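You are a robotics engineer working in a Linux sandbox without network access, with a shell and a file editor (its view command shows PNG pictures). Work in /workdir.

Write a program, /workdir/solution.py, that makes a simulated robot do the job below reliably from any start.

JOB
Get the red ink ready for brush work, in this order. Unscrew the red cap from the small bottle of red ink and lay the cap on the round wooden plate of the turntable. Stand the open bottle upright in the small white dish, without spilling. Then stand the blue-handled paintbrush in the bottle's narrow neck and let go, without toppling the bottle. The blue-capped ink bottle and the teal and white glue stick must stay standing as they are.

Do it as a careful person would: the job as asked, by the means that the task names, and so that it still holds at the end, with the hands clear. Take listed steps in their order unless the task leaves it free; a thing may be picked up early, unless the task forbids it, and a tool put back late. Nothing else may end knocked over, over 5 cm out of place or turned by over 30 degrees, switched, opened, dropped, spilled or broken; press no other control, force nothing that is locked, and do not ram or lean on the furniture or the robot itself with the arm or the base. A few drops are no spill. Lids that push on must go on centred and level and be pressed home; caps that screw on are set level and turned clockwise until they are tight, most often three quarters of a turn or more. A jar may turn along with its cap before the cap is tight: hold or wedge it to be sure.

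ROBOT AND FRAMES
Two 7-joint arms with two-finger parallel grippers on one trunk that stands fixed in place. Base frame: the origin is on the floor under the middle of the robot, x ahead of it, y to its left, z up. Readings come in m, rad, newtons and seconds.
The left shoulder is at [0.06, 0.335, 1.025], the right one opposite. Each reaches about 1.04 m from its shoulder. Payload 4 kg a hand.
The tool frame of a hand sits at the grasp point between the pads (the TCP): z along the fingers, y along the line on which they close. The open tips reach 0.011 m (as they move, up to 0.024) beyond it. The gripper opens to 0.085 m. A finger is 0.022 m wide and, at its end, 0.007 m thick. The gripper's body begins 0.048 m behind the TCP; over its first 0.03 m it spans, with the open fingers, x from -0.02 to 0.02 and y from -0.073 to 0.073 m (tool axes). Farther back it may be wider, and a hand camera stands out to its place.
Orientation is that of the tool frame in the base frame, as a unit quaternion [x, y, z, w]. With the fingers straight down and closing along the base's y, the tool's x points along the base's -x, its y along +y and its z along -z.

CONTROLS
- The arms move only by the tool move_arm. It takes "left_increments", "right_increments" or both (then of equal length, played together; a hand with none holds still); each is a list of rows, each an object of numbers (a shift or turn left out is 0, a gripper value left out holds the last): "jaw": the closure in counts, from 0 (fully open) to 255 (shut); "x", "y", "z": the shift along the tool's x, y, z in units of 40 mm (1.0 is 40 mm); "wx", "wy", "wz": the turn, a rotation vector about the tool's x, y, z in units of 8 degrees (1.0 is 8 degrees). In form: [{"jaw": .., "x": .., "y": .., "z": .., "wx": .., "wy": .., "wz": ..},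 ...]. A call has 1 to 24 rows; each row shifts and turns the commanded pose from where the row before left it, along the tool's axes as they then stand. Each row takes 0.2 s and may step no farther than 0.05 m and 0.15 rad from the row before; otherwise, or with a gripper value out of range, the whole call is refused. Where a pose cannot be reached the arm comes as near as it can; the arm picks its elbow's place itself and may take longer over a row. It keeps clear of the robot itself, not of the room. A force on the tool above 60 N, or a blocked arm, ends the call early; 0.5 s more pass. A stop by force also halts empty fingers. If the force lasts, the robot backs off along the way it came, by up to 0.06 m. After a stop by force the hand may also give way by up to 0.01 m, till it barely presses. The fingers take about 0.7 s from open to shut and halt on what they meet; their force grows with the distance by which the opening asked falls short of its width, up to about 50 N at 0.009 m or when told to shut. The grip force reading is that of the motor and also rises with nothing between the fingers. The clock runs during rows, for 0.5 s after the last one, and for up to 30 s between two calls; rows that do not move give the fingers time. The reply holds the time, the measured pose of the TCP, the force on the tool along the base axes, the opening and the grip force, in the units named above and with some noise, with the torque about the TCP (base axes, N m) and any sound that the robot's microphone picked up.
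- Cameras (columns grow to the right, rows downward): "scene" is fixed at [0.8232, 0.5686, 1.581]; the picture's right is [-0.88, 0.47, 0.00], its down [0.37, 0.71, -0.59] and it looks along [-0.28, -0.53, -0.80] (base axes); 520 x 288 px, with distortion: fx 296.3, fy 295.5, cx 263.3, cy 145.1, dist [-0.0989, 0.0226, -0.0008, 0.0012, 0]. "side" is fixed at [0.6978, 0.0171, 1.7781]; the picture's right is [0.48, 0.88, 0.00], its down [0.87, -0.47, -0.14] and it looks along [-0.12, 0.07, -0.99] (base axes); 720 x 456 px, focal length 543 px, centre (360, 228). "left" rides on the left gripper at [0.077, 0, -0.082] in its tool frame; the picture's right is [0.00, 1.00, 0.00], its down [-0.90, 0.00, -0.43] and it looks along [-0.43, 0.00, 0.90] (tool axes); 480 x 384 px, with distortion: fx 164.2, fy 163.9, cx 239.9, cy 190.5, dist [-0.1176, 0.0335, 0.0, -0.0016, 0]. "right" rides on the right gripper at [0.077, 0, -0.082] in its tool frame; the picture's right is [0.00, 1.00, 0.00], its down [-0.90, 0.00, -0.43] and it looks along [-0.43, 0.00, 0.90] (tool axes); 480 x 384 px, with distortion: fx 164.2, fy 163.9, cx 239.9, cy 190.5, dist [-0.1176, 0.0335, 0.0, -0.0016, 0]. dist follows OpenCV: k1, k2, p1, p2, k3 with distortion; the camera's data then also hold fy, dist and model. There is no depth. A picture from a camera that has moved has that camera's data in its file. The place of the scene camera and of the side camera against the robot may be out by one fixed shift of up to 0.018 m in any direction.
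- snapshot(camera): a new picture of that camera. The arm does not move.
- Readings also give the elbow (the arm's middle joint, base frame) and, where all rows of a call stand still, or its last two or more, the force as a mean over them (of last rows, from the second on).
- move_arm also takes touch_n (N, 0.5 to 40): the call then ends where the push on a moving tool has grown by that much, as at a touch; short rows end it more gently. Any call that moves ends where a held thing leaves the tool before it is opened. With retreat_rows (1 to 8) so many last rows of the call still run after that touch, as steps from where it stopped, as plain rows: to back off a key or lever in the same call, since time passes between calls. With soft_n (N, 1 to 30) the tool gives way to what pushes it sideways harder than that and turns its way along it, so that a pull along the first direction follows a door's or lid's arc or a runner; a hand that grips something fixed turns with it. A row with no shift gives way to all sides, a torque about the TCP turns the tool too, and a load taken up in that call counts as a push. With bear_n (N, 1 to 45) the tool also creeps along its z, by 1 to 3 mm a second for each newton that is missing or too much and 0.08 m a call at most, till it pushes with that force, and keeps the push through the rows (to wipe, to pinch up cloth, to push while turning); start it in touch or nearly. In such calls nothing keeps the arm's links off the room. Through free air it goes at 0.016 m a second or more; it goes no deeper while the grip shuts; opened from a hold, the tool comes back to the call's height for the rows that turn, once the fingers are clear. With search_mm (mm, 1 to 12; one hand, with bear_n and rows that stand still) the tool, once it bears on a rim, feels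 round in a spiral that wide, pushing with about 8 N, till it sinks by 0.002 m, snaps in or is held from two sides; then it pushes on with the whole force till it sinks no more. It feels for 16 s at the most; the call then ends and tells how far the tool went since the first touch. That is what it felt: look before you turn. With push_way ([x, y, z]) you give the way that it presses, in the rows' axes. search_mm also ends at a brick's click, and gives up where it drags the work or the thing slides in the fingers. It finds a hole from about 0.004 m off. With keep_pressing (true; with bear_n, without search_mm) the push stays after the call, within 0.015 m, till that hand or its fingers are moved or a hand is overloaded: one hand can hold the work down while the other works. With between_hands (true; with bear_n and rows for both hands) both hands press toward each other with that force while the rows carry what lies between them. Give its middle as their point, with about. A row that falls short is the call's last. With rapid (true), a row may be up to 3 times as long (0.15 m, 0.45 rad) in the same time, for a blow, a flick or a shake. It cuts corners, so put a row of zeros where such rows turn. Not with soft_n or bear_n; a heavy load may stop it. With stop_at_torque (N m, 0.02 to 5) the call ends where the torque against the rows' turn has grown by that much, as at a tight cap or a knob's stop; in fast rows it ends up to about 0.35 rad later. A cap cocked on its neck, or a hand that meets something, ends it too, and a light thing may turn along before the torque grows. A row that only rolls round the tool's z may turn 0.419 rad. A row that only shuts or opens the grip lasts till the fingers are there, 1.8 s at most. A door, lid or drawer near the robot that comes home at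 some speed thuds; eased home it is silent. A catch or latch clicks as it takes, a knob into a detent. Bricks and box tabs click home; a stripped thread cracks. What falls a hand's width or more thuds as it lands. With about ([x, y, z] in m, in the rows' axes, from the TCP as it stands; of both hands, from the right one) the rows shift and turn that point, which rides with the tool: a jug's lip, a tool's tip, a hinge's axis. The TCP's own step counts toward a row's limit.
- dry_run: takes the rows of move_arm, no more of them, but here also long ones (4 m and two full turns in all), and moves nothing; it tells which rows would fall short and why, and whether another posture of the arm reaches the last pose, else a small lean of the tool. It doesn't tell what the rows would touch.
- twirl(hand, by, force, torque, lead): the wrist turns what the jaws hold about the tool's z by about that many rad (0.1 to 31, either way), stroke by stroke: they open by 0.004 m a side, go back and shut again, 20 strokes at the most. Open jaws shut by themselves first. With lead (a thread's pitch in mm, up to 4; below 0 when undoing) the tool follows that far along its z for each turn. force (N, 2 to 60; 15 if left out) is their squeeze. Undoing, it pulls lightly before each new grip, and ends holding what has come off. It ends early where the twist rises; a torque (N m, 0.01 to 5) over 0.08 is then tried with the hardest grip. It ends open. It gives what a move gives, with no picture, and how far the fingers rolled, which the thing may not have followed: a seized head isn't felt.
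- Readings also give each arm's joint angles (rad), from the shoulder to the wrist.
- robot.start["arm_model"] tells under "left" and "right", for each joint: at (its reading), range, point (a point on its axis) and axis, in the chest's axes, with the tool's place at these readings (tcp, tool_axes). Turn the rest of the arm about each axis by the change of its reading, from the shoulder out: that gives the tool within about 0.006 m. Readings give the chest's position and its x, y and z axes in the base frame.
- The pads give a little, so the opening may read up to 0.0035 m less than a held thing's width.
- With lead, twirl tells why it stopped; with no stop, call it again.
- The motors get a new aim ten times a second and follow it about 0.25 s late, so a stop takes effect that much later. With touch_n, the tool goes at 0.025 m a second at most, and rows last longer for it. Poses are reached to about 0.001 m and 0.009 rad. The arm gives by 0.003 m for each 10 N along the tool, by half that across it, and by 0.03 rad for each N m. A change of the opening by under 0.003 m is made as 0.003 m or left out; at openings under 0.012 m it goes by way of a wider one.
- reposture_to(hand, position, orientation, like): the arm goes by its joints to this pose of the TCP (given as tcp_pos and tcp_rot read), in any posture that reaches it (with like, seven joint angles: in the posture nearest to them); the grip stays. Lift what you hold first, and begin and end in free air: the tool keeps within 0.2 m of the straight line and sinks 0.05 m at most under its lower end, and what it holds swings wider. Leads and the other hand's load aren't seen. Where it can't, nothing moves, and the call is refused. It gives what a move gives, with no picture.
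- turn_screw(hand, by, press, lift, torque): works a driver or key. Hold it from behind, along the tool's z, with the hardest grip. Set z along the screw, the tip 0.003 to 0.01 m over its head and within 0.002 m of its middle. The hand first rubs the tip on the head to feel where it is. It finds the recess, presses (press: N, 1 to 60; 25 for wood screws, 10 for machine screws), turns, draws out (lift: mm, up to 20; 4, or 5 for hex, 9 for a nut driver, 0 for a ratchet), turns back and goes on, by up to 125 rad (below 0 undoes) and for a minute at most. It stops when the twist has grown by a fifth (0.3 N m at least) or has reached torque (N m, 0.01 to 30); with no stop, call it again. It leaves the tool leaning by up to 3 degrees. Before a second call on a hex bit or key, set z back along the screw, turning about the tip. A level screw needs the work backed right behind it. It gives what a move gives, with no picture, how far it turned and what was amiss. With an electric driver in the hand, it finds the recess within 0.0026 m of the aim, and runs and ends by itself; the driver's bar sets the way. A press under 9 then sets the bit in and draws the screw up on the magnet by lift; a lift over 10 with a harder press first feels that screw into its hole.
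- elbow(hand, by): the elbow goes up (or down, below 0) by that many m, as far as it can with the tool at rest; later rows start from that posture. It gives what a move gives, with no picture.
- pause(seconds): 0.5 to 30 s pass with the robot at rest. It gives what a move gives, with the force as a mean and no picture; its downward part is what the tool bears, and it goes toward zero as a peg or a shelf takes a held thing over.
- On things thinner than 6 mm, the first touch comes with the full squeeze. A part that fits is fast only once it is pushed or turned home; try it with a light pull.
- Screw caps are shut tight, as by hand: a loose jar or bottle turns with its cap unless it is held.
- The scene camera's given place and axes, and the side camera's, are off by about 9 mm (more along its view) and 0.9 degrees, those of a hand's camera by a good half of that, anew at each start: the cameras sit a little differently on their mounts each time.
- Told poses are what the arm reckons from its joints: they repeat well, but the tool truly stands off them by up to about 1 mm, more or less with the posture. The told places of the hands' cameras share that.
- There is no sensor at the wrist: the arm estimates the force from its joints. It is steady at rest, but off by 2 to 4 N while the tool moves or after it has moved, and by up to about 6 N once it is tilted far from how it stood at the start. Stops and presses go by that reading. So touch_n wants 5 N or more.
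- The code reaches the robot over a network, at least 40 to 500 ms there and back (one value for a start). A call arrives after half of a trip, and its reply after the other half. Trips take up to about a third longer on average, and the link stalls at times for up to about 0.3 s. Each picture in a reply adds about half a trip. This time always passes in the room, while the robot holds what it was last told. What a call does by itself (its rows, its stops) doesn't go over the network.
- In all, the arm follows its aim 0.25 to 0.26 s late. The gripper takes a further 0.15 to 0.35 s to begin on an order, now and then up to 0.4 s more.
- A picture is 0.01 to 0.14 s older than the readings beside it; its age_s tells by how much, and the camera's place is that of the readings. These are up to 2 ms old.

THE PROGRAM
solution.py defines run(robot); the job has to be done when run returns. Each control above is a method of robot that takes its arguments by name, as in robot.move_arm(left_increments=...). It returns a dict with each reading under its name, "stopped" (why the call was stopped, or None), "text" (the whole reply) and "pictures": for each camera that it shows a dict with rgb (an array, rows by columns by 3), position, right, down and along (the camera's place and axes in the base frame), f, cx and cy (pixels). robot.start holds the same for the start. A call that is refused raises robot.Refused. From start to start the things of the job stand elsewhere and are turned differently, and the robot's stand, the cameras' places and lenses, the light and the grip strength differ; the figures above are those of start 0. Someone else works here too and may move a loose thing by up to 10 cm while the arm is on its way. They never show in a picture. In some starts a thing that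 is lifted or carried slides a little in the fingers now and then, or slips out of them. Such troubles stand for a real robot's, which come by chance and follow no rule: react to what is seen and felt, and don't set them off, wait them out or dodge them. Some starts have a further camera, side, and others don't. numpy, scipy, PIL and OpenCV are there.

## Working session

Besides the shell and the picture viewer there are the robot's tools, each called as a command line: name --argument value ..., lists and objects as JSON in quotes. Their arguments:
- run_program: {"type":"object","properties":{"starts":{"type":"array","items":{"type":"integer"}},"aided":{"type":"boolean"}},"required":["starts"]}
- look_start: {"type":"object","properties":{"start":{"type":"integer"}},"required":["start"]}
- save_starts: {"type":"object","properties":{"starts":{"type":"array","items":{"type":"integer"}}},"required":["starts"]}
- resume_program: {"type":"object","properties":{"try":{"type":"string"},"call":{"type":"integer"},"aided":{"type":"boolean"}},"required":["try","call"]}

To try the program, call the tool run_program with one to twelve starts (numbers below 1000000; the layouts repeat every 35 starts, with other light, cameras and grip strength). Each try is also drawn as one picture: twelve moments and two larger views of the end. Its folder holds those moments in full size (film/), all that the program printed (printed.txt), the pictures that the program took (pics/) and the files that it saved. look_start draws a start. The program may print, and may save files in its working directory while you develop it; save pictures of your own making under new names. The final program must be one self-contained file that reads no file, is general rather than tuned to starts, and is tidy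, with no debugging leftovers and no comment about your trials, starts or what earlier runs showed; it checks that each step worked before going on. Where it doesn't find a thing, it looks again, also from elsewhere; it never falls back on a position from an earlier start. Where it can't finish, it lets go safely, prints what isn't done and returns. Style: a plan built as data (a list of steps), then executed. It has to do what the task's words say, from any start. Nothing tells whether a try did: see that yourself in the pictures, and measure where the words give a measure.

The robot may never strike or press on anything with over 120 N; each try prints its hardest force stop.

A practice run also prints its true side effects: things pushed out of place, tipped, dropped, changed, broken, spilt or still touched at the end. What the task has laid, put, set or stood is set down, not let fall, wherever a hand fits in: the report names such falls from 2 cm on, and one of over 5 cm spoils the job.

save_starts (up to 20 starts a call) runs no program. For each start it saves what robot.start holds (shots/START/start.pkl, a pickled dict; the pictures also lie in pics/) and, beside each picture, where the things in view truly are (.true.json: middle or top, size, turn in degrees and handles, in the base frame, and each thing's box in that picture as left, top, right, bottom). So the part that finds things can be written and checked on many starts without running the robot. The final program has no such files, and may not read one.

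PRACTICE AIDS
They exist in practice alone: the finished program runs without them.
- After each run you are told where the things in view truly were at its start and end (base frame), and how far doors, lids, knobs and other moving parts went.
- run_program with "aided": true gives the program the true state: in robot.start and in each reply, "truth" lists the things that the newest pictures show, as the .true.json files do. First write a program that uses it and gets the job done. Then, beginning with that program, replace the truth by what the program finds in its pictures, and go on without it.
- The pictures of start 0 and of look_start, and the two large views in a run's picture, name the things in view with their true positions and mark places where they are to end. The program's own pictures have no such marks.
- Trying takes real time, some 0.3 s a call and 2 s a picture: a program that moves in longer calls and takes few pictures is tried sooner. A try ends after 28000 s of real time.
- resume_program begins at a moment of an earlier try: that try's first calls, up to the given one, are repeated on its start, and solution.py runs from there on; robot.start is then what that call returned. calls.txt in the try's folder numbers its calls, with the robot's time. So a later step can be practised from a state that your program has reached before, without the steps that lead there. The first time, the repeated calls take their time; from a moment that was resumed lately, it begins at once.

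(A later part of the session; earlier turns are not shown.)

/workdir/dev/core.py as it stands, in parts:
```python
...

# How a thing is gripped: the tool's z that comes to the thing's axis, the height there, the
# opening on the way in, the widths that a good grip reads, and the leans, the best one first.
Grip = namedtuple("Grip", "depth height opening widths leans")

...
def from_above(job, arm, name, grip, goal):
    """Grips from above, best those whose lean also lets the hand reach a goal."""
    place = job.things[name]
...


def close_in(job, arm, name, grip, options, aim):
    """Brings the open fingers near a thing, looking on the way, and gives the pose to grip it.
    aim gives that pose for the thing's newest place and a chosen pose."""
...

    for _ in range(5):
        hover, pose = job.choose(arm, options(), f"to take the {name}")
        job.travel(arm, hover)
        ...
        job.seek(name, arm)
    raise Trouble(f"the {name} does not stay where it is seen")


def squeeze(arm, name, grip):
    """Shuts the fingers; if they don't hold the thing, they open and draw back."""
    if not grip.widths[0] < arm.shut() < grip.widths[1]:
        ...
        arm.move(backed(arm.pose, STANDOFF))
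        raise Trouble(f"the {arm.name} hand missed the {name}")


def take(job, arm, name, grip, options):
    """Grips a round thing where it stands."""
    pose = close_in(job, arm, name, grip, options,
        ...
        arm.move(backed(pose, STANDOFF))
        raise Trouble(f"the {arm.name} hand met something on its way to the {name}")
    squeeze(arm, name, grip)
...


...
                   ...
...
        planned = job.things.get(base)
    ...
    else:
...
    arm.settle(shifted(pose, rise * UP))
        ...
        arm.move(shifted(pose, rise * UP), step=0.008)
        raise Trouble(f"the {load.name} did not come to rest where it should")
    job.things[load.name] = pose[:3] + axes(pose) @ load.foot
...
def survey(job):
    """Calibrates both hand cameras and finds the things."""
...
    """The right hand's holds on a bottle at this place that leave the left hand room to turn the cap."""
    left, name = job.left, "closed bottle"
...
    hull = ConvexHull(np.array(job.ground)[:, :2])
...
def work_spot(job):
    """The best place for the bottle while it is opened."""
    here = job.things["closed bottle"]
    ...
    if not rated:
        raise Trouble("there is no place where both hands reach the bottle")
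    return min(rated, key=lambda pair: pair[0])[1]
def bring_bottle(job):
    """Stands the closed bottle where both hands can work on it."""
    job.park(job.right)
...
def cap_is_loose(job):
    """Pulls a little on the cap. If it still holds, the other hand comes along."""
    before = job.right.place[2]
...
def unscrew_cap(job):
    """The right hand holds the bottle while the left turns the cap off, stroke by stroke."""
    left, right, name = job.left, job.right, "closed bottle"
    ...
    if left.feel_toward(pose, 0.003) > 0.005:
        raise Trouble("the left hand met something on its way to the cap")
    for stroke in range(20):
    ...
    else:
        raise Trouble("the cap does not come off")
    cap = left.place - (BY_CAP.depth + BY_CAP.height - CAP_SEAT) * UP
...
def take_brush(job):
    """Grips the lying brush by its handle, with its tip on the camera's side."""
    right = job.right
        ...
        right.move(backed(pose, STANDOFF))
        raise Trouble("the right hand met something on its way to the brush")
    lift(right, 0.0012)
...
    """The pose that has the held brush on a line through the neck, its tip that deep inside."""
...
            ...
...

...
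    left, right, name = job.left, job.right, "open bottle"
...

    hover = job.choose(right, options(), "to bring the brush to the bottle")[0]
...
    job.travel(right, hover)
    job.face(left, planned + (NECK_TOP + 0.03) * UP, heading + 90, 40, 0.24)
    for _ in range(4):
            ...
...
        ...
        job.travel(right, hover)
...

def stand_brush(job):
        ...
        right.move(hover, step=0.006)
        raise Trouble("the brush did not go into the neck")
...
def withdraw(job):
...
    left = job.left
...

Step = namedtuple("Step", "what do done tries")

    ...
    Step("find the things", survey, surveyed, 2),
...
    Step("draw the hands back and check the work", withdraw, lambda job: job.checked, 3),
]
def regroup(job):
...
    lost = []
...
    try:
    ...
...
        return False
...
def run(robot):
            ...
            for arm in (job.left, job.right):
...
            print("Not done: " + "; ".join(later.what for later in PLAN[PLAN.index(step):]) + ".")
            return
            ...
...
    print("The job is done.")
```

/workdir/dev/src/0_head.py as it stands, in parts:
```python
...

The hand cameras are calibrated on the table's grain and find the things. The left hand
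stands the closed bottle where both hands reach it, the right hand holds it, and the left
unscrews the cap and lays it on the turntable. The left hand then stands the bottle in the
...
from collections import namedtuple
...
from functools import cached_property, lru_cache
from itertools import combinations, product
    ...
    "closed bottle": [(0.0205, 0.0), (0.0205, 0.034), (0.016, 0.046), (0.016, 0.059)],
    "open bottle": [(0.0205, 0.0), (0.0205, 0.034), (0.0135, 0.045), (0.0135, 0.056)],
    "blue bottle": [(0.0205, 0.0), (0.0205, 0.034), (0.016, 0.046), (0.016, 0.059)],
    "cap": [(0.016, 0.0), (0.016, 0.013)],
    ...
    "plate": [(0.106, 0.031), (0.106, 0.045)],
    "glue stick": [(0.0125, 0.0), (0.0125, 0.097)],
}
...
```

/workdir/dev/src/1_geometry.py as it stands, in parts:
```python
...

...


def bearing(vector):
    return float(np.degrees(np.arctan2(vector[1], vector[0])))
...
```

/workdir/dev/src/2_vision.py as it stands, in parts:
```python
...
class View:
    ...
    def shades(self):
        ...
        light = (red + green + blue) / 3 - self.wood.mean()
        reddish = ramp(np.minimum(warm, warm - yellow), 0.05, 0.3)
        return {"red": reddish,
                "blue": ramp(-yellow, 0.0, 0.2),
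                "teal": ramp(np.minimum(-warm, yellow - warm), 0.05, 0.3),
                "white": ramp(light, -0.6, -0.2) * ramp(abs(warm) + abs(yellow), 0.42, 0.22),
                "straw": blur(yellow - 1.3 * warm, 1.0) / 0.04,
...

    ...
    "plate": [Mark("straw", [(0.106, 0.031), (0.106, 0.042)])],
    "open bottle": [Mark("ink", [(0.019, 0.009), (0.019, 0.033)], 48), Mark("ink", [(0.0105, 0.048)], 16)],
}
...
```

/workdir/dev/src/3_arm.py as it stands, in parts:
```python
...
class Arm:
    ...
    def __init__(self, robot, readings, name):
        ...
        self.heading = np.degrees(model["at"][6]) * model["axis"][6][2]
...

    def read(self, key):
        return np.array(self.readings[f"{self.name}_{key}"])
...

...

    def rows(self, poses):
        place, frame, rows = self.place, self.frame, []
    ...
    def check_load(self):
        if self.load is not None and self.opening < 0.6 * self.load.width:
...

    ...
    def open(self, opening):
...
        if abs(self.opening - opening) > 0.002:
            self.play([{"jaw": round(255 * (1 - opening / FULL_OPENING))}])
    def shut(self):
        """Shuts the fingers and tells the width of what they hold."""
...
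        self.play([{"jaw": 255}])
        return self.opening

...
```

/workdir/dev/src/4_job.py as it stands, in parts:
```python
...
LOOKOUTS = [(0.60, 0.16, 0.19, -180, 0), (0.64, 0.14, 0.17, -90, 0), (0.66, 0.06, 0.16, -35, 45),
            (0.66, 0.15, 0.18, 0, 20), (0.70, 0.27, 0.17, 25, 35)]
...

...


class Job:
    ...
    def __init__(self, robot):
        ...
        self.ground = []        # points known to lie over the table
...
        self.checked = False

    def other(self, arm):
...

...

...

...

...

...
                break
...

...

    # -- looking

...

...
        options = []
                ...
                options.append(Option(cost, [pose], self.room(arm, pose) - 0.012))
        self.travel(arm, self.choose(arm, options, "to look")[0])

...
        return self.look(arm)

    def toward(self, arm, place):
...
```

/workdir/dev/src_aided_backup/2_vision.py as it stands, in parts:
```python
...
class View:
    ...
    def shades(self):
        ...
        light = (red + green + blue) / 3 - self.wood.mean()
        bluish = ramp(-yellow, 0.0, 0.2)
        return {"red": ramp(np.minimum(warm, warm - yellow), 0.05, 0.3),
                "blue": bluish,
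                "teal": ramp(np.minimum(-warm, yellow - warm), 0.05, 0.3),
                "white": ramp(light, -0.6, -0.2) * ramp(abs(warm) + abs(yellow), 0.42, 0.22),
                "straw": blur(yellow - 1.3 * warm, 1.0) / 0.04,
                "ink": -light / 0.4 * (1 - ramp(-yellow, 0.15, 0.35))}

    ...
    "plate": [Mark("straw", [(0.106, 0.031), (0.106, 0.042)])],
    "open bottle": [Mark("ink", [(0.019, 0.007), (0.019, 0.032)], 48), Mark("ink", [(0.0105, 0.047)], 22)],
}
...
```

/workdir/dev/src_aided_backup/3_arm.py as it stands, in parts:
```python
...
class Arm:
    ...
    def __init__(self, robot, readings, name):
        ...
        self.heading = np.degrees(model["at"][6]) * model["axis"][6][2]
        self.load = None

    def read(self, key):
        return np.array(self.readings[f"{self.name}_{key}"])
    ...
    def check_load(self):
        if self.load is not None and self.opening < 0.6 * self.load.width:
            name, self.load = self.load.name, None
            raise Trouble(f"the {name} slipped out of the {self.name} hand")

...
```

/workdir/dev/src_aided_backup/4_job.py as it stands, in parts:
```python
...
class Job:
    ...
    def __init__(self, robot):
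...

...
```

```bash
cd /workdir/dev && cp -r src src_aided_backup && python3 - <<'E'
v=open('src/2_vision.py').read()
v=v.replace('''        bluish = ramp(-yellow, 0.0, 0.2)
        return {"red": ramp(np.minimum(warm, warm - yellow), 0.05, 0.3),
                "blue": bluish,
''','''        reddish = ramp(np.minimum(warm, warm - yellow), 0.05, 0.3)
        return {"red": reddish,
                "blue": ramp(-yellow, 0.0, 0.2),
''')
v=v.replace('''"ink": -light / 0.4 * (1 - ramp(-yellow, 0.15, 0.35))}''','''"ink": (1.2 * reddish - light / 0.4) * ramp(yellow, -0.35, -0.15)}''')
v=v.replace('''[(0.019, 0.007), (0.019, 0.032)], 48), Mark("ink", [(0.0105, 0.047)], 22)]''','''[(0.019, 0.009), (0.019, 0.033)], 48), Mark("ink", [(0.0105, 0.048)], 16)]''')
open('src/2_vision.py','w').write(v)

a=open('src/3_arm.py').read()
a=a.replace('''        self.load = None

    def read(self''','''        self.camera = Camera()
        self.squeezing = False
        self.load = self.lost = None

    def read(self''')
a=a.replace('''    def rows(self, poses):''','''    def located(self, points):
        """Points of the tool in the base frame."""
        return self.place + points @ self.frame.T

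    def rows(self, poses):''')
a=a.replace('''            name, self.load = self.load.name, None
            raise Trouble(f"the {name} slipped out of the {self.name} hand")''','''            self.lost, self.load = self.load, None
            raise Trouble(f"the {self.lost.name} slipped out of the {self.name} hand")''')
a=a.replace('''        self.load = None
        if abs(self.opening''','''        self.load, self.squeezing = None, False
        if abs(self.opening''')
a=a.replace('''        self.play([{"jaw": 255}])
''','''        self.squeezing = True
        self.play([{"jaw": 255}])
''')
open('src/3_arm.py','w').write(a)

j=open('src/4_job.py').read()
j=j.replace('''            (0.66, 0.15, 0.18, 0, 20), (0.70, 0.27, 0.17, 25, 35)]
''','''            (0.66, 0.15, 0.18, 0, 20), (0.70, 0.27, 0.17, 25, 35)]
FURTHER_LOOKOUTS = [(0.57, 0.05, 0.24, -30, 20), (0.60, 0.36, 0.24, 20, 15), (0.73, 0.2, 0.24, 0, 35)]

SMALL = ("closed bottle", "open bottle", "blue bottle", "cap", "glue stick")
# What a small thing may stand on: within what radius, and how high.
BASES = {"open bottle": (0.012, 0.05), "plate": (0.1, PLATE_TOP), "dish": (0.03, DISH_FLOOR)}
''')
j=j.replace('''        self.mounts = {}        # each hand camera's correction
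''','')
j=j[:j.index('    # -- looking')]+'''    # -- finding things in a picture

    def base(self, name, place):
        """The name of what a thing stands on at a place (None for the table), and its height."""
        for base, (radius, height) in BASES.items():
            fits = name == "cap" or (name in SMALL and base not in SMALL)
            if fits and base in self.things and apart(place, self.things[base]) < radius:
                return base, self.things[base][2] + height
        return None, self.table

    def vacant(self, name, place):
        """Whether no other small thing is known to stand at a place."""
        others = set(SMALL) & set(self.things) - {name, self.base(name, place)[0]}
        return name not in SMALL or all(self.held(o) or apart(place, self.things[o]) > 0.03 for o in others)

    def grounded(self, name, view, point):
        """Where a round thing stands if its mark lies on the line of sight through a point."""
        height, ray = mark_height(name), point - view.eye
        levels = [self.things[base][2] + top for base, (_, top) in BASES.items() if base in self.things]
        for level in sorted(levels, reverse=True) + [self.table]:
            place = view.eye + ray * (level + height - view.eye[2]) / ray[2] - height * UP
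            if abs(self.base(name, place)[1] - level) < 1e-4:
                break
        return place

    def find_round(self, name, view, middle, reach):
        marks = MARKS[name]
        if name in self.things:
            near = fit_round(view, marks, self.things[name])
            if near.score > 0.5:
                return np.r_[near.place[:2], self.base(name, near.place)[1]]
        points = likely_discs(view, marks[0], np.r_[middle[:2], self.table + mark_height(name)], reach)
        found = [fit_round(view, marks, self.grounded(name, view, point)) for point in points]
        found = [s for s in found if s.score > 0.65 and self.vacant(name, s.place)]
        return max(found, key=lambda s: s.score).place if found else None

    def find_lying(self, view, middle, reach):
        """The brush on the table. Its ferrule tells its ends apart, unless it lies as before."""
        last = self.things.get("brush", np.inf)
        middle = np.r_[middle[:2], self.table + BRUSH_RADIUS]
        for handle in find_handles(view, middle, np.eye(3)[:2], reach + BRUSH_LENGTH / 2):
            brush = brush_from(handle.collar, handle.way)
            known = handle.ferrule > 0.45 or abs(brush - last).max() < 0.012
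            if known and min(handle.step, handle.length) > 0.6 and view.slant(handle.collar) < 55:
                return brush
        return None

    def find_standing(self, view):
        """The brush where it rises from the open bottle's neck."""
        neck = self.things["open bottle"] + NECK_TOP * UP
        plane = np.array([unit(np.cross(neck - view.eye, UP)), UP])
        for handle in find_handles(view, neck + 0.05 * UP, plane, 0.08):
            rises = handle.way[2] > 0.75 and min(handle.step, handle.length) > 0.3
            near = off_line(neck, handle.collar, handle.way) < 0.013 and abs(handle.collar[2] - neck[2]) < 0.03
            if rises and near and view.slant(neck) > 20:
                return brush_from(neck, handle.way)
        return None

    def find_held(self, view, arm):
        """The brush in a hand. Where the handle's beginning does not show, it is taken to be as before."""
        tip, end = arm.located(arm.load.points[[0, -1]])
        way = unit(end - tip)
        collar = tip + BRUSH_HEAD * way
        for handle in find_handles(view, collar + 0.03 * way, arm.frame.T[::2], 0.1):
            if handle.way @ way > 0.85 and off_line(arm.place, handle.collar, handle.way) < 0.03:
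                slide = (handle.collar - collar) @ handle.way
                clear = handle.step > 0.4 and abs(slide) < 0.035
                return brush_from(handle.collar - (0 if clear else slide) * handle.way, handle.way)
        return None

    def find(self, name, view, reach=0.16):
        """A thing's place in a picture, within reach of where it was if that is known; or None."""
        middle, reach = (self.middle(name), reach) if name in self.things else (view.eye, 0.45)
        if name != "brush":
            return self.find_round(name, view, middle, reach)
        standing = self.find_standing(view) if "open bottle" in self.things else None
        return self.find_lying(view, middle, reach) if standing is None else standing

    # -- looking

    def look(self, arm):
        view = View(self.robot.snapshot(camera=arm.name)["pictures"][arm.name], arm.camera)
        for hand in (self.left, self.right):
            for part in hand_parts(round(1000 * hand.opening)):
                view.cover(hand.located(part))
            if hand.load and hand.load.name != "brush":
                view.cover(hand.located(hand.load.points))
        return view

    def watch(self, arm, target, heading, slant, distance):
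        """Looks at a point from about that heading, slant from the vertical and distance."""
        options = []
        for turn, tip, back in product(range(-60, 61, 15), (-20, -10, 0, 10), (0, 0.04, 0.08)):
            way = axes([0, 0, 0, heading + turn, slant + tip])[:, 2]
            pose = pose_with(CAMERA, target - (distance + back) * way, heading + turn, slant + tip + 10)
            if arm.spans(pose):
                cost = abs(turn) / 60 + abs(tip) / 40 + back * 6
                options.append(Option(cost, [pose], self.room(arm, pose) - 0.012))
        self.travel(arm, self.choose(arm, options, "to look")[0])
        return self.look(arm)

    def toward(self, arm, place):
        return bearing(place - arm.shoulder)

    def middle(self, name):
        return np.atleast_2d(self.things[name]).mean(axis=0)

    def note(self, name, view, slack=0.0, reach=0.16):
        """Tells whether a picture shows a thing, and keeps its place if it is off by more than the slack."""
        found = self.find(name, view, reach)
        if found is not None and abs(found - self.things.get(name, np.inf)).max() > slack:
            self.things[name] = found
        return found is not None

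    def refresh(self, view):
        """Keeps up with things that have been moved."""
        for name in list(self.things):
            if not self.held(name):
                self.note(name, view, slack=0.018)

    def stays(self, name, arm, within):
        """Looks from where the hand is. True if the thing is still within that much of its place."""
        before, view = self.things[name], self.look(arm)
        self.refresh(view)
        return self.note(name, view) and abs(self.things[name] - before).max() < within

    def search_views(self, name, arm):
        """One hand's pictures of a thing's last place and then of the whole table."""
        if name in self.things:
            with suppress(Trouble):
                place = self.middle(name)
                yield self.watch(arm, place, self.toward(arm, place), 10, 0.27)
        for lookout in FURTHER_LOOKOUTS + LOOKOUTS[::-1]:
            pose = self.station(arm, lookout)
            if self.room(arm, pose) > ROOMY:
                with suppress(Trouble):
                    self.travel(arm, pose)
                    yield self.look(arm)

    def seek(self, name, arm):
        """Looks for a thing till it is found, with this hand and then the other, if they are free."""
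        for seeker in (arm, self.other(arm)):
            if seeker.load:
                continue
            self.rise(seeker)
            if not self.other(seeker).load:
                self.park(self.other(seeker))
            for view in self.search_views(name, seeker):
                self.refresh(view)
                if self.note(name, view, reach=0.3):
                    if seeker is not arm:
                        self.park(seeker)
                    return
        raise Trouble(f"the {name} is nowhere to be seen")

'''
open('src/4_job.py','w').write(j)

h=open('src/0_head.py').read()
h=h.replace("from functools import","from contextlib import suppress\nfrom functools import")
open('src/0_head.py','w').write(h)
g=open('src/1_geometry.py').read()
g=g.replace('''def bearing(vector):''','''def off_line(point, start, way):
    """A point's distance from a line."""
    return float(np.linalg.norm(np.cross(point - start, way)))


def bearing(vector):''')
open('src/1_geometry.py','w').write(g)
E
cat > src/5_steps.py <<'E'

# ------------------------------------------------------------------ taking and setting down

# How a thing is gripped: the tool's z that comes to the thing's axis, the height there, the
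# opening on the way in, the widths that a good grip reads, and the leans, the best one first.
Grip = namedtuple("Grip", "depth height opening widths leans")

BY_CAP = Grip(0.0185, 0.052, 0.052, (0.028, 0.035), (25, 15, 35, 45))
BY_BODY = Grip(0.0175, 0.02, 0.06, (0.037, 0.044), (20, 10, 28, 36, 44))
BY_NECK = Grip(0.0185, 0.05, 0.046, (0.021, 0.031), (20, 10, 30, 40))
FROM_SIDE = Grip(0.011, 0.021, 0.064, (0.037, 0.044), (66,))
LOOSE_CAP = Grip(0.0185, 0.007, 0.044, (0.01, 0.035), (10, 0, 20, 30, 40))
BY_HANDLE = Grip(0.0185, 0.0, 0.026, (0.005, 0.013), (35, 25, 45, 15, 5))

STANDOFF = 0.075
STROKE = 60
PITCH = 0.003
BRUSH_GRIP = 0.115      # from the tip
BRUSH_LEAN = 4          # away from the hand, so that it comes to rest on the far side


def grip_pose(grip, place, heading, lean):
    return pose_with(grip.depth * UP, place + grip.height * UP, heading, lean)


def grip_option(job, arm, name, grip, pose, cost=0.0):
    poses = [backed(pose, STANDOFF), pose]
    if not arm.spans(poses):
        return Option(cost, poses, -1)
    swept = placed(arm.outline(grip.opening), np.linspace(*poses, 4))
    base = job.base(name, job.middle(name))[0] if name == "cap" else None
    return Option(cost, poses, job.gap(swept, skip=[name, base]))


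def from_above(job, arm, name, grip, goal):
    """Grips from above, best those whose lean also lets the hand reach a goal."""
    place = job.things[name]
    for (rank, lean), turn in product(enumerate(grip.leans), range(-60, 61, 10)):
        pose = grip_pose(grip, place, job.toward(arm, place) + turn, lean)
        later = grip_pose(grip, goal, job.toward(arm, goal), lean - 4)
        cost = 0.2 * rank + abs(turn) / 120 + (0 if arm.spans(later) else 5)
        yield grip_option(job, arm, name, grip, pose, cost)


def close_in(job, arm, name, grip, options, aim):
    """Brings the open fingers near a thing, looking on the way, and gives the pose to grip it.
    aim gives that pose for the thing's newest place and a chosen pose."""
    def as_planned(within):
        return job.stays(name, arm, within) and grip_option(job, arm, name, grip, aim(pose)).gap > 0

    for _ in range(5):
        hover, pose = job.choose(arm, options(), f"to take the {name}")
        job.travel(arm, hover)
        arm.open(grip.opening)
        if as_planned(0.012):
            touched = arm.move(backed(aim(pose), 0.035), step=0.01, touch=10)
            if not touched and as_planned(0.006):
                return aim(pose)
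            arm.move(hover)
        job.seek(name, arm)
    raise Trouble(f"the {name} does not stay where it is seen")


def squeeze(arm, name, grip):
    """Shuts the fingers; if they don't hold the thing, they open and draw back."""
    if not grip.widths[0] < arm.shut() < grip.widths[1]:
        arm.open(grip.opening)
        arm.move(backed(arm.pose, STANDOFF))
        raise Trouble(f"the {arm.name} hand missed the {name}")


def take(job, arm, name, grip, options):
    """Grips a round thing where it stands."""
    pose = close_in(job, arm, name, grip, options,
                    lambda chosen: grip_pose(grip, job.things[name], *chosen[3:]))
    arm.settle(backed(pose, 0.035))
    if arm.feel_toward(pose, 0.003) > 0.005:
        arm.move(backed(pose, STANDOFF))
        raise Trouble(f"the {arm.name} hand met something on its way to the {name}")
    squeeze(arm, name, grip)
    foot, closing = job.things[name], arm.frame[:, 1]
    foot = foot - closing * ((foot - arm.place) @ closing)
    job.things[name] = foot
    arm.hold(name, foot, foot + rings(PROFILES[name]))


def lift(arm, height):
    arm.move(shifted(arm.pose, height * UP), step=0.008)


def pick_up(job, arm, name, grips, goal, height):
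    """Lifts a round thing by the first of the grips for which there is room."""
    def has_room(grip):
        return any(option.gap > TIGHT for option in from_above(job, arm, name, grip, goal))

    grip = next(filter(has_room, grips), grips[0])
    take(job, arm, name, grip, lambda: from_above(job, arm, name, grip, goal))
    lift(arm, height)


def set_down(job, arm, places, base, rise, slack):
    """Carries the load to the best of the places, sets it down, opens by the slack and checks it.
    places() gives (cost, place) pairs on the thing named base, or on the table if that is None."""
    load, lean, opening = arm.load, arm.pose[4], arm.load.width + slack

    def option(pose, cost=0.0):
        poses = [shifted(pose, rise * UP), pose]
        gap = job.gap(placed(arm.outline(opening), poses), skip=[base]) if arm.spans(poses) else -1
        return Option(cost + abs(pose[3] - arm.pose[3]) / 120, poses, gap)

    for _ in range(5):
        options = [option(pose_with(load.foot, place, job.toward(arm, place) + turn, lean), cost)
                   for (cost, place), turn in product(places(), range(-70, 71, 10))]
        hover, pose = job.choose(arm, options, f"to set the {load.name} down")
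        planned = job.things.get(base)
        job.travel(arm, hover)
        view = job.look(arm)
        job.refresh(view)
        if base and not job.note(base, view):
            job.seek(base, arm)
            continue
        shift = job.things[base] - planned if base else np.zeros(3)
        pose = shifted(pose, shift)
        if np.linalg.norm(shift) < 0.012 and option(pose).gap > 0:
            break
    else:
        raise Trouble(f"the place for the {load.name} does not stay as it is seen")
    arm.settle(shifted(pose, rise * UP))
    above = arm.feel_toward(shifted(pose, -0.008 * UP), 0.012) - 0.008
    if not -0.008 < above < 0.015:
        arm.move(shifted(pose, rise * UP), step=0.008)
        raise Trouble(f"the {load.name} did not come to rest where it should")
    job.things[load.name] = pose[:3] + axes(pose) @ load.foot
    arm.open(opening)
    lift(arm, STANDOFF)
    if not job.stays(load.name, arm, 0.008):
        job.seek(load.name, arm)


# ------------------------------------------------------------------ the steps

def locate(job, views):
    """Finds the things in all the pictures together. The height at which their lines of sight
    meet refines the table's."""
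    heights = []
    for name in ("closed bottle", "blue bottle", "dish", "glue stick", "plate"):
        seen = [(view.eye, place) for view in views if (place := job.find(name, view)) is not None]
        if seen:
            eyes, places = map(np.array, zip(*seen))
            job.things[name] = meeting_point(eyes, places + mark_height(name) * UP) - mark_height(name) * UP
            if len(seen) > 3 and name not in ("glue stick", "plate"):
                heights.append(job.things[name][2])
    if heights:
        job.table += np.clip(np.median(heights) - job.table, -0.005, 0.005)
    for place in job.things.values():
        place[2] = job.table
    brushes = [(view.slant(brush[0]), brush) for view in views if (brush := job.find("brush", view)) is not None]
    if brushes:
        job.things["brush"] = min(brushes, key=lambda pair: pair[0])[1]


def survey(job):
    """Calibrates both hand cameras and finds the things."""
    job.things.clear()
    job.travel(job.left, job.station(job.left, (*PARKED[:3], *LOOKOUTS[0][3:])))
    views = []
    for arm in (job.right, job.left):
        own, poses = [], []
        for lookout in LOOKOUTS:
            job.travel(arm, job.station(arm, lookout))
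            own.append(job.look(arm))
            poses.append(arm.pose)
        job.park(arm)
        arm.camera, job.table = calibrate(own, poses, job.table)
        views += own
    locate(job, views)
    for name in ("closed bottle", "dish", "plate", "brush", "blue bottle", "glue stick"):
        if name not in job.things:
            with suppress(Trouble) if name in ("blue bottle", "glue stick") else nullcontext():
                job.seek(name, job.left)
    for name, place in job.things.items():
        job.ground += [*(place if name == "brush" else place + rings([(min(PROFILES[name][0][0], 0.07), 0)], 8))]


def surveyed(job):
    return bool(job.ground)


def turning_pose(place, heading):
    return grip_pose(BY_CAP, place, heading, 0)


def holds(job, place, spare=0.008):
    """The right hand's holds on a bottle at this place that leave the left hand room to turn the cap."""
    left, name = job.left, "closed bottle"
    if not left.spans([turning_pose(place + spare * unit(place - left.shoulder), 0)]):
        return
    for heading in range(0, 101, 10):
        pose = grip_pose(FROM_SIDE, place, heading, FROM_SIDE.leans[0])
        option = grip_option(job, job.right, name, FROM_SIDE, pose, abs(heading - 45) / 100)
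        if option.gap > TIGHT:
            turning = [turning_pose(place, heading + turn) for turn in (-STROKE / 2, 0, STROKE / 2)]
            gap = job.gap(placed(hand_points(BY_CAP.opening), turning), skip=[name])
            yield option._replace(gap=min(option.gap, gap))


def free_spots(job, name):
    """Places on the table where a small thing keeps clear of the others."""
    hull = ConvexHull(np.array(job.ground)[:, :2])
    low, high = hull.min_bound, hull.max_bound
    for x, y in product(np.arange(low[0], high[0], 0.012), np.arange(low[1], high[1], 0.012)):
        place = np.array([x, y, job.table])
        if (hull.equations @ [x, y, 1]).max() < -0.01 and job.gap(place[None], skip=[name]) > 0.04:
            yield place


def work_spot(job):
    """The best place for the bottle while it is opened."""
    here = job.things["closed bottle"]
    rated = [(option.cost + 2 * apart(place, here) - 200 * min(option.gap, ROOMY), place)
             for place in free_spots(job, "closed bottle")
             for option in holds(job, place, spare=0.014) if option.gap > 2 * TIGHT]
    if not rated:
        raise Trouble("there is no place where both hands reach the bottle")
    return min(rated, key=lambda pair: pair[0])[1]


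def bring_bottle(job):
    """Stands the closed bottle where both hands can work on it."""
    job.park(job.right)
    if not job.left.load:
        pick_up(job, job.left, "closed bottle", [BY_CAP], work_spot(job), 0.015)
    set_down(job, job.left, lambda: [(0, work_spot(job))], None, 0.015, 0.02)


def bottle_at_hand(job):
    if bottle_open(job) or job.right.load:
        return True
    return not job.left.load and any(o.gap > TIGHT for o in holds(job, job.things["closed bottle"]))


def cap_is_loose(job):
    """Pulls a little on the cap. If it still holds, the other hand comes along."""
    before = job.right.place[2]
    for pulls in (1, 2):
        job.left.nudge(0.005)
        job.right.check_load()
        if job.right.place[2] - before > 0.002:
            job.left.nudge(-0.005 * pulls)
            return False
    return True


def unscrew_cap(job):
    """The right hand holds the bottle while the left turns the cap off, stroke by stroke."""
    left, right, name = job.left, job.right, "closed bottle"
    if not right.load:
        job.park(left)
        take(job, right, name, FROM_SIDE, lambda: holds(job, job.things[name]))
    heading = right.pose[3] - STROKE / 2
    job.travel(left, shifted(turning_pose(job.things[name], heading), 0.09 * UP))
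    left.open(BY_CAP.opening)
    pose = turning_pose(job.things[name], heading)
    left.move(shifted(pose, 0.025 * UP))
    if left.feel_toward(pose, 0.003) > 0.005:
        raise Trouble("the left hand met something on its way to the cap")
    for stroke in range(20):
        squeeze(left, "cap", BY_CAP)
        climb = PITCH * STROKE / 360 if stroke < 8 else 0
        left.nudge(climb, STROKE)
        if cap_is_loose(job):
            break
        left.open(0.041)
        # Having let go, the hand rests over the cap's axis.
        pose = np.r_[left.place[:2], pose[2] + climb, pose[3:]]
        left.nudge(0, -STROKE)
        left.settle(pose)
    else:
        raise Trouble("the cap does not come off")
    cap = left.place - (BY_CAP.depth + BY_CAP.height - CAP_SEAT) * UP
    left.hold("cap", cap, cap + rings(PROFILES["cap"]))
    job.things["cap"], job.things["open bottle"] = cap, job.things.pop(name)
    right.load = right.load._replace(name="open bottle")
    lift(left, 0.025)


def bottle_open(job):
    return "open bottle" in job.things


def release_bottle(job):
    right = job.right
    right.open(FROM_SIDE.opening)
    right.move(backed(right.pose, STANDOFF))
    job.park(right)


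def bottle_released(job):
    return job.right.load is None or job.right.load.name == "brush"


def lay_cap(job):
    def places():
        offsets = np.r_[[np.zeros(3)], rings([(0.03, 0), (0.055, 0)], 6)]
        return [(20 * np.linalg.norm(o), job.things["plate"] + PLATE_TOP * UP + o) for o in offsets]

    job.park(job.right)
    if not job.left.load:
        pick_up(job, job.left, "cap", [LOOSE_CAP], places()[0][1], 0.03)
    set_down(job, job.left, places, "plate", 0.02, 0.02)


def cap_on_plate(job):
    return not job.held("cap") and apart(job.things["cap"], job.things["plate"]) < 0.09


def stand_bottle(job):
    job.park(job.right)
    if not job.left.load:
        pick_up(job, job.left, "open bottle", [BY_BODY, BY_NECK], job.things["dish"], 0.02)
    set_down(job, job.left, lambda: [(0, job.things["dish"] + DISH_FLOOR * UP)], "dish", 0.034, 0.007)


def bottle_in_dish(job):
    return not job.held("open bottle") and apart(job.things["open bottle"], job.things["dish"]) < 0.011


def hold_brush(arm, brush):
    arm.hold("brush", brush[0], np.linspace(*brush, 20))


def take_brush(job):
    """Grips the lying brush by its handle, with its tip on the camera's side."""
    right = job.right

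    def aim(chosen):
        tip, end = job.things["brush"]
        heading = chosen[3] + (bearing(tip - end) - chosen[3] + 180) % 360 - 180
        return grip_pose(BY_HANDLE, tip + BRUSH_GRIP * unit(end - tip), heading, chosen[4])

    def options():
        return [grip_option(job, right, "brush", BY_HANDLE, aim([0, 0, 0, about, lean]), 0.2 * rank)
                for (rank, lean), about in product(enumerate(BY_HANDLE.leans), (-30, 30))]

    pose = close_in(job, right, "brush", BY_HANDLE, options, aim)
    right.move(shifted(pose, 0.018 * UP), step=0.01)
    if right.feel_toward(shifted(pose, -0.007 * UP), 0.015) > 0.016:
        right.move(backed(pose, STANDOFF))
        raise Trouble("the right hand met something on its way to the brush")
    lift(right, 0.0012)
    squeeze(right, "brush", BY_HANDLE)
    hold_brush(right, job.things["brush"])
    job.brush_rest = right.pose
    lift(right, 0.03)


def dip_pose(job, heading, depth):
    """The pose that has the held brush on a line through the neck, its tip that deep inside."""
    load = job.right.load
    way = unit(load.foot - load.points[-1])
    lean = BRUSH_LEAN - np.degrees(np.arctan2(way[0], way[2]))
    return pose_with(load.foot - depth * way, job.things["open bottle"] + NECK_TOP * UP, heading, lean)


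def see_held_brush(job):
    """The left hand looks at the brush in the right, from elsewhere too if need be.
    Gives the brush and the picture."""
    left, right = job.left, job.right
    view = job.look(left)
    for turn, slant in ((115, 50), (65, 50), (90, 30), (None, None)):
        brush = job.find_held(view, right)
        if brush is not None:
            return brush, view
        if turn:
            view = job.watch(left, right.located(right.load.points[5]), right.pose[3] + turn, slant, 0.24)
    raise Trouble("the brush in the right hand cannot be made out")


def aim_brush(job):
    """Brings the held brush upright over the neck, till both hands see it and the bottle as planned."""
    left, right, name = job.left, job.right, "open bottle"

    def options():
        for heading in range(-210, -79, 10):
            poses = [dip_pose(job, heading, depth) for depth in (-0.025, 0.05)]
            if right.spans(poses):
                swept = placed(hand_points(0.04), [*poses, backed(poses[1], STANDOFF)])
                yield Option(abs(heading + 150) / 100, poses, job.gap(swept))

    hover = job.choose(right, options(), "to bring the brush to the bottle")[0]
    heading, planned = hover[3], job.things[name]
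    job.travel(right, hover)
    job.stand_to_watch(left, planned + (NECK_TOP + 0.03) * UP, heading + 90, 40, 0.24)
    for _ in range(4):
        brush, view = see_held_brush(job)
        hold_brush(right, brush)
        seen = job.note(name, view, slack=0.018) or job.note(name, job.look(right), slack=0.018)
        if not seen or job.things[name] is not planned:
            job.park(left)
            job.park(right)
            job.seek(name, left)
            job.seek("dish", left)
            raise Trouble("the open bottle is not where it was")
        hover = dip_pose(job, heading, -0.025)
        if np.linalg.norm(hover[:3] - right.place) < 0.004 and abs(hover[4] - right.pose[4]) < 3:
            right.settle(hover)
            return hover
        job.travel(right, hover)
    raise Trouble("the brush does not keep still in the fingers")


def stand_brush(job):
    left, right = job.left, job.right
    job.park(left)
    if not right.load:
        take_brush(job)
    hover = aim_brush(job)
    neck = job.things["open bottle"] + NECK_TOP * UP
    short = right.feel_toward(dip_pose(job, hover[3], 0.062), 0.02)
    brush = job.find_held(job.look(left), right)
    if short > 0.028 or (brush is not None and off_line(neck, brush[0], unit(brush[1] - brush[0])) > 0.011):
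        right.move(hover, step=0.006)
        raise Trouble("the brush did not go into the neck")
    job.things["brush"] = right.located(right.load.points[[0, -1]])
    right.open(0.016)
    right.open(0.036)
    right.move(backed(right.pose, STANDOFF + 0.01), step=0.012)
    job.note("brush", job.look(left))


def brush_in_bottle(job):
    tip, end = job.things["brush"]
    return not job.held("brush") and end[2] - tip[2] > 0.12 and apart(tip, job.things["open bottle"]) < 0.035


def withdraw(job):
    """Looks at each result once more, and parks both hands."""
    left = job.left
    job.park(job.right)
    for names, target in ((("brush", "dish"), job.things["open bottle"] + 0.08 * UP),
                          (("cap", "plate"), job.things["cap"])):
        view = job.watch(left, target, job.toward(left, target), 40, 0.28)
        for name in names:
            if not job.note(name, view, slack=0.018):
                job.seek(name, left)
    job.park(left)
    job.checked = all(step.done(job) for step in PLAN[:-1])


# ------------------------------------------------------------------ the plan

Step = namedtuple("Step", "what do done tries")

PLAN = [
    Step("find the things", survey, surveyed, 2),
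    Step("stand the red ink where both hands reach it", bring_bottle, bottle_at_hand, 6),
    Step("unscrew the red cap", unscrew_cap, bottle_open, 5),
    Step("let go of the open bottle", release_bottle, bottle_released, 2),
    Step("lay the cap on the turntable's plate", lay_cap, cap_on_plate, 6),
    Step("stand the open bottle in the dish", stand_bottle, bottle_in_dish, 6),
    Step("stand the brush in the bottle's neck", stand_brush, brush_in_bottle, 7),
    Step("draw the hands back and check the work", withdraw, lambda job: job.checked, 3),
]


def regroup(job):
    """After trouble, brings the empty hands up out of the way and looks for what they lost."""
    lost = []
    for arm in (job.left, job.right):
        if arm.lost:
            job.things[arm.lost.name] = job.fallen(arm, arm.lost)
            lost.append((arm.lost.name, arm))
            arm.lost = None
        if not arm.load:
            if arm.squeezing:
                arm.open(max(arm.opening + 0.015, 0.05))
            job.rise(arm)
    for name, arm in lost:
        job.seek(name, arm)


def let_go(job, arm):
    """Puts down what a hand still holds, and parks it."""
    if arm is job.right and not bottle_released(job):
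        release_bottle(job)
    elif arm.load and arm.load.name == "brush":
        job.travel(arm, shifted(job.brush_rest, 0.03 * UP))
        arm.feel_toward(job.brush_rest, 0.01)
        arm.open(BY_HANDLE.opening)
        job.rise(arm)
    elif arm.load:
        spots = sorted(free_spots(job, arm.load.name), key=lambda place: apart(place, arm.place))
        set_down(job, arm, lambda: [(apart(p, arm.place), p) for p in spots[:60:4]], None, 0.02, 0.015)
    job.park(arm)


def attempt(job, what, action, *arguments):
    """Runs an action and tells whether it went through."""
    try:
        action(job, *arguments)
    except (Trouble, job.robot.Refused) as trouble:
        print(f"While trying to {what}: {trouble}.")
        return False
    return True


def run(robot):
    job = Job(robot)
    tries = {step: step.tries for step in PLAN}
    while step := next((step for step in PLAN if not step.done(job)), None):
        if not tries[step]:
            for arm in (job.left, job.right):
                attempt(job, f"free the {arm.name} hand", let_go, arm)
            print("Not done: " + "; ".join(later.what for later in PLAN[PLAN.index(step):]) + ".")
            return
        tries[step] -= 1
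        if not attempt(job, step.what, step.do):
            attempt(job, "regroup", regroup)
    print("The job is done.")
E
python3 - <<'E'
j=open('/workdir/dev/src/4_job.py').read()
j=j.replace('''    def watch(self, arm, target, heading, slant, distance):
        """Looks at a point from about that heading, slant from the vertical and distance."""''','''    def face(self, arm, target, heading, slant, distance):
        """Points a hand's camera at a target from about that heading, slant from the vertical and distance."""''')
j=j.replace('''        self.travel(arm, self.choose(arm, options, "to look")[0])
        return self.look(arm)
''','''        self.travel(arm, self.choose(arm, options, "to look")[0])

    def watch(self, arm, *sight):
        self.face(arm, *sight)
        return self.look(arm)
''')
j=j.replace('''        self.checked = False
''','''        self.brush_rest = None  # the pose in which the brush was taken
        self.checked = False
''')
j=j.replace('''    def vacant(self, name, place):''','''    def fallen(self, arm, load):
        """Where a load that left a hand is likely to be."""
        if load.name == "brush":
            return arm.located(load.points[[0, -1]]) * [1, 1, 0] + (self.table + BRUSH_RADIUS) * UP
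        place = arm.located(load.foot)
        return np.r_[place[:2], self.base(load.name, place)[1]]

    def vacant(self, name, place):''')
open('/workdir/dev/src/4_job.py','w').write(j)
s=open('/workdir/dev/src/5_steps.py').read()
s=s.replace("job.stand_to_watch(","job.face(")
open('/workdir/dev/src/5_steps.py','w').write(s)
h=open('/workdir/dev/src/0_head.py').read()
h=h.replace("from contextlib import suppress","from contextlib import nullcontext, suppress")
open('/workdir/dev/src/0_head.py','w').write(h)
E
./build.sh; cd ..; python3 --version; cat dev/feas.py
```

```text
Python 3.13.15
import sys,time; sys.path.insert(0,'dev')
from core import *
import core
from tr import load,truth
class R:
    Refused=RuntimeError
    def dry_run(s,**k): return {'text':'every row is in reach'}
core.table_height=lambda *a:.75
def mk(n):
    r=R();r.start=load(n);j=Job(r);T=truth(n);g=lambda nm:[np.r_[t['centre'][:2],.75] for t in T if t['name']==nm]
    b=sorted(g('ink bottle'),key=lambda c:-c[1]);red=b[0]
    j.things={'closed bottle':red,'blue bottle':b[1],'dish':g('mixing dish')[0],'glue stick':g('glue stick')[0],'plate':red+[-.07,.38,0],
      'brush':np.array([red+[.045,-.21,.005],red+[-.145,-.21,.005]])}
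    j.ground+=[*j.things["brush"], *(j.things["plate"] + rings([(0.07, 0)], 8))]
    for name in ("closed bottle", "blue bottle", "glue stick", "dish"): j.ground += [*(j.things[name] + rings(PROFILES[name][:1], 8))]
    return j
if __name__=='__main__':
  for n in range(35):
    j=mk(n);t=time.time()
    try:
        s=work_spot(j);o=min(holds(j,s),key=lambda o:o.cost-200*min(o.gap,ROOMY))
        print(n,s.round(3)[:2],o.poses[1][3],round(o.gap,3),round(time.time()-t,1),end=' | ')
    except Trouble as e: print(n,e)
```

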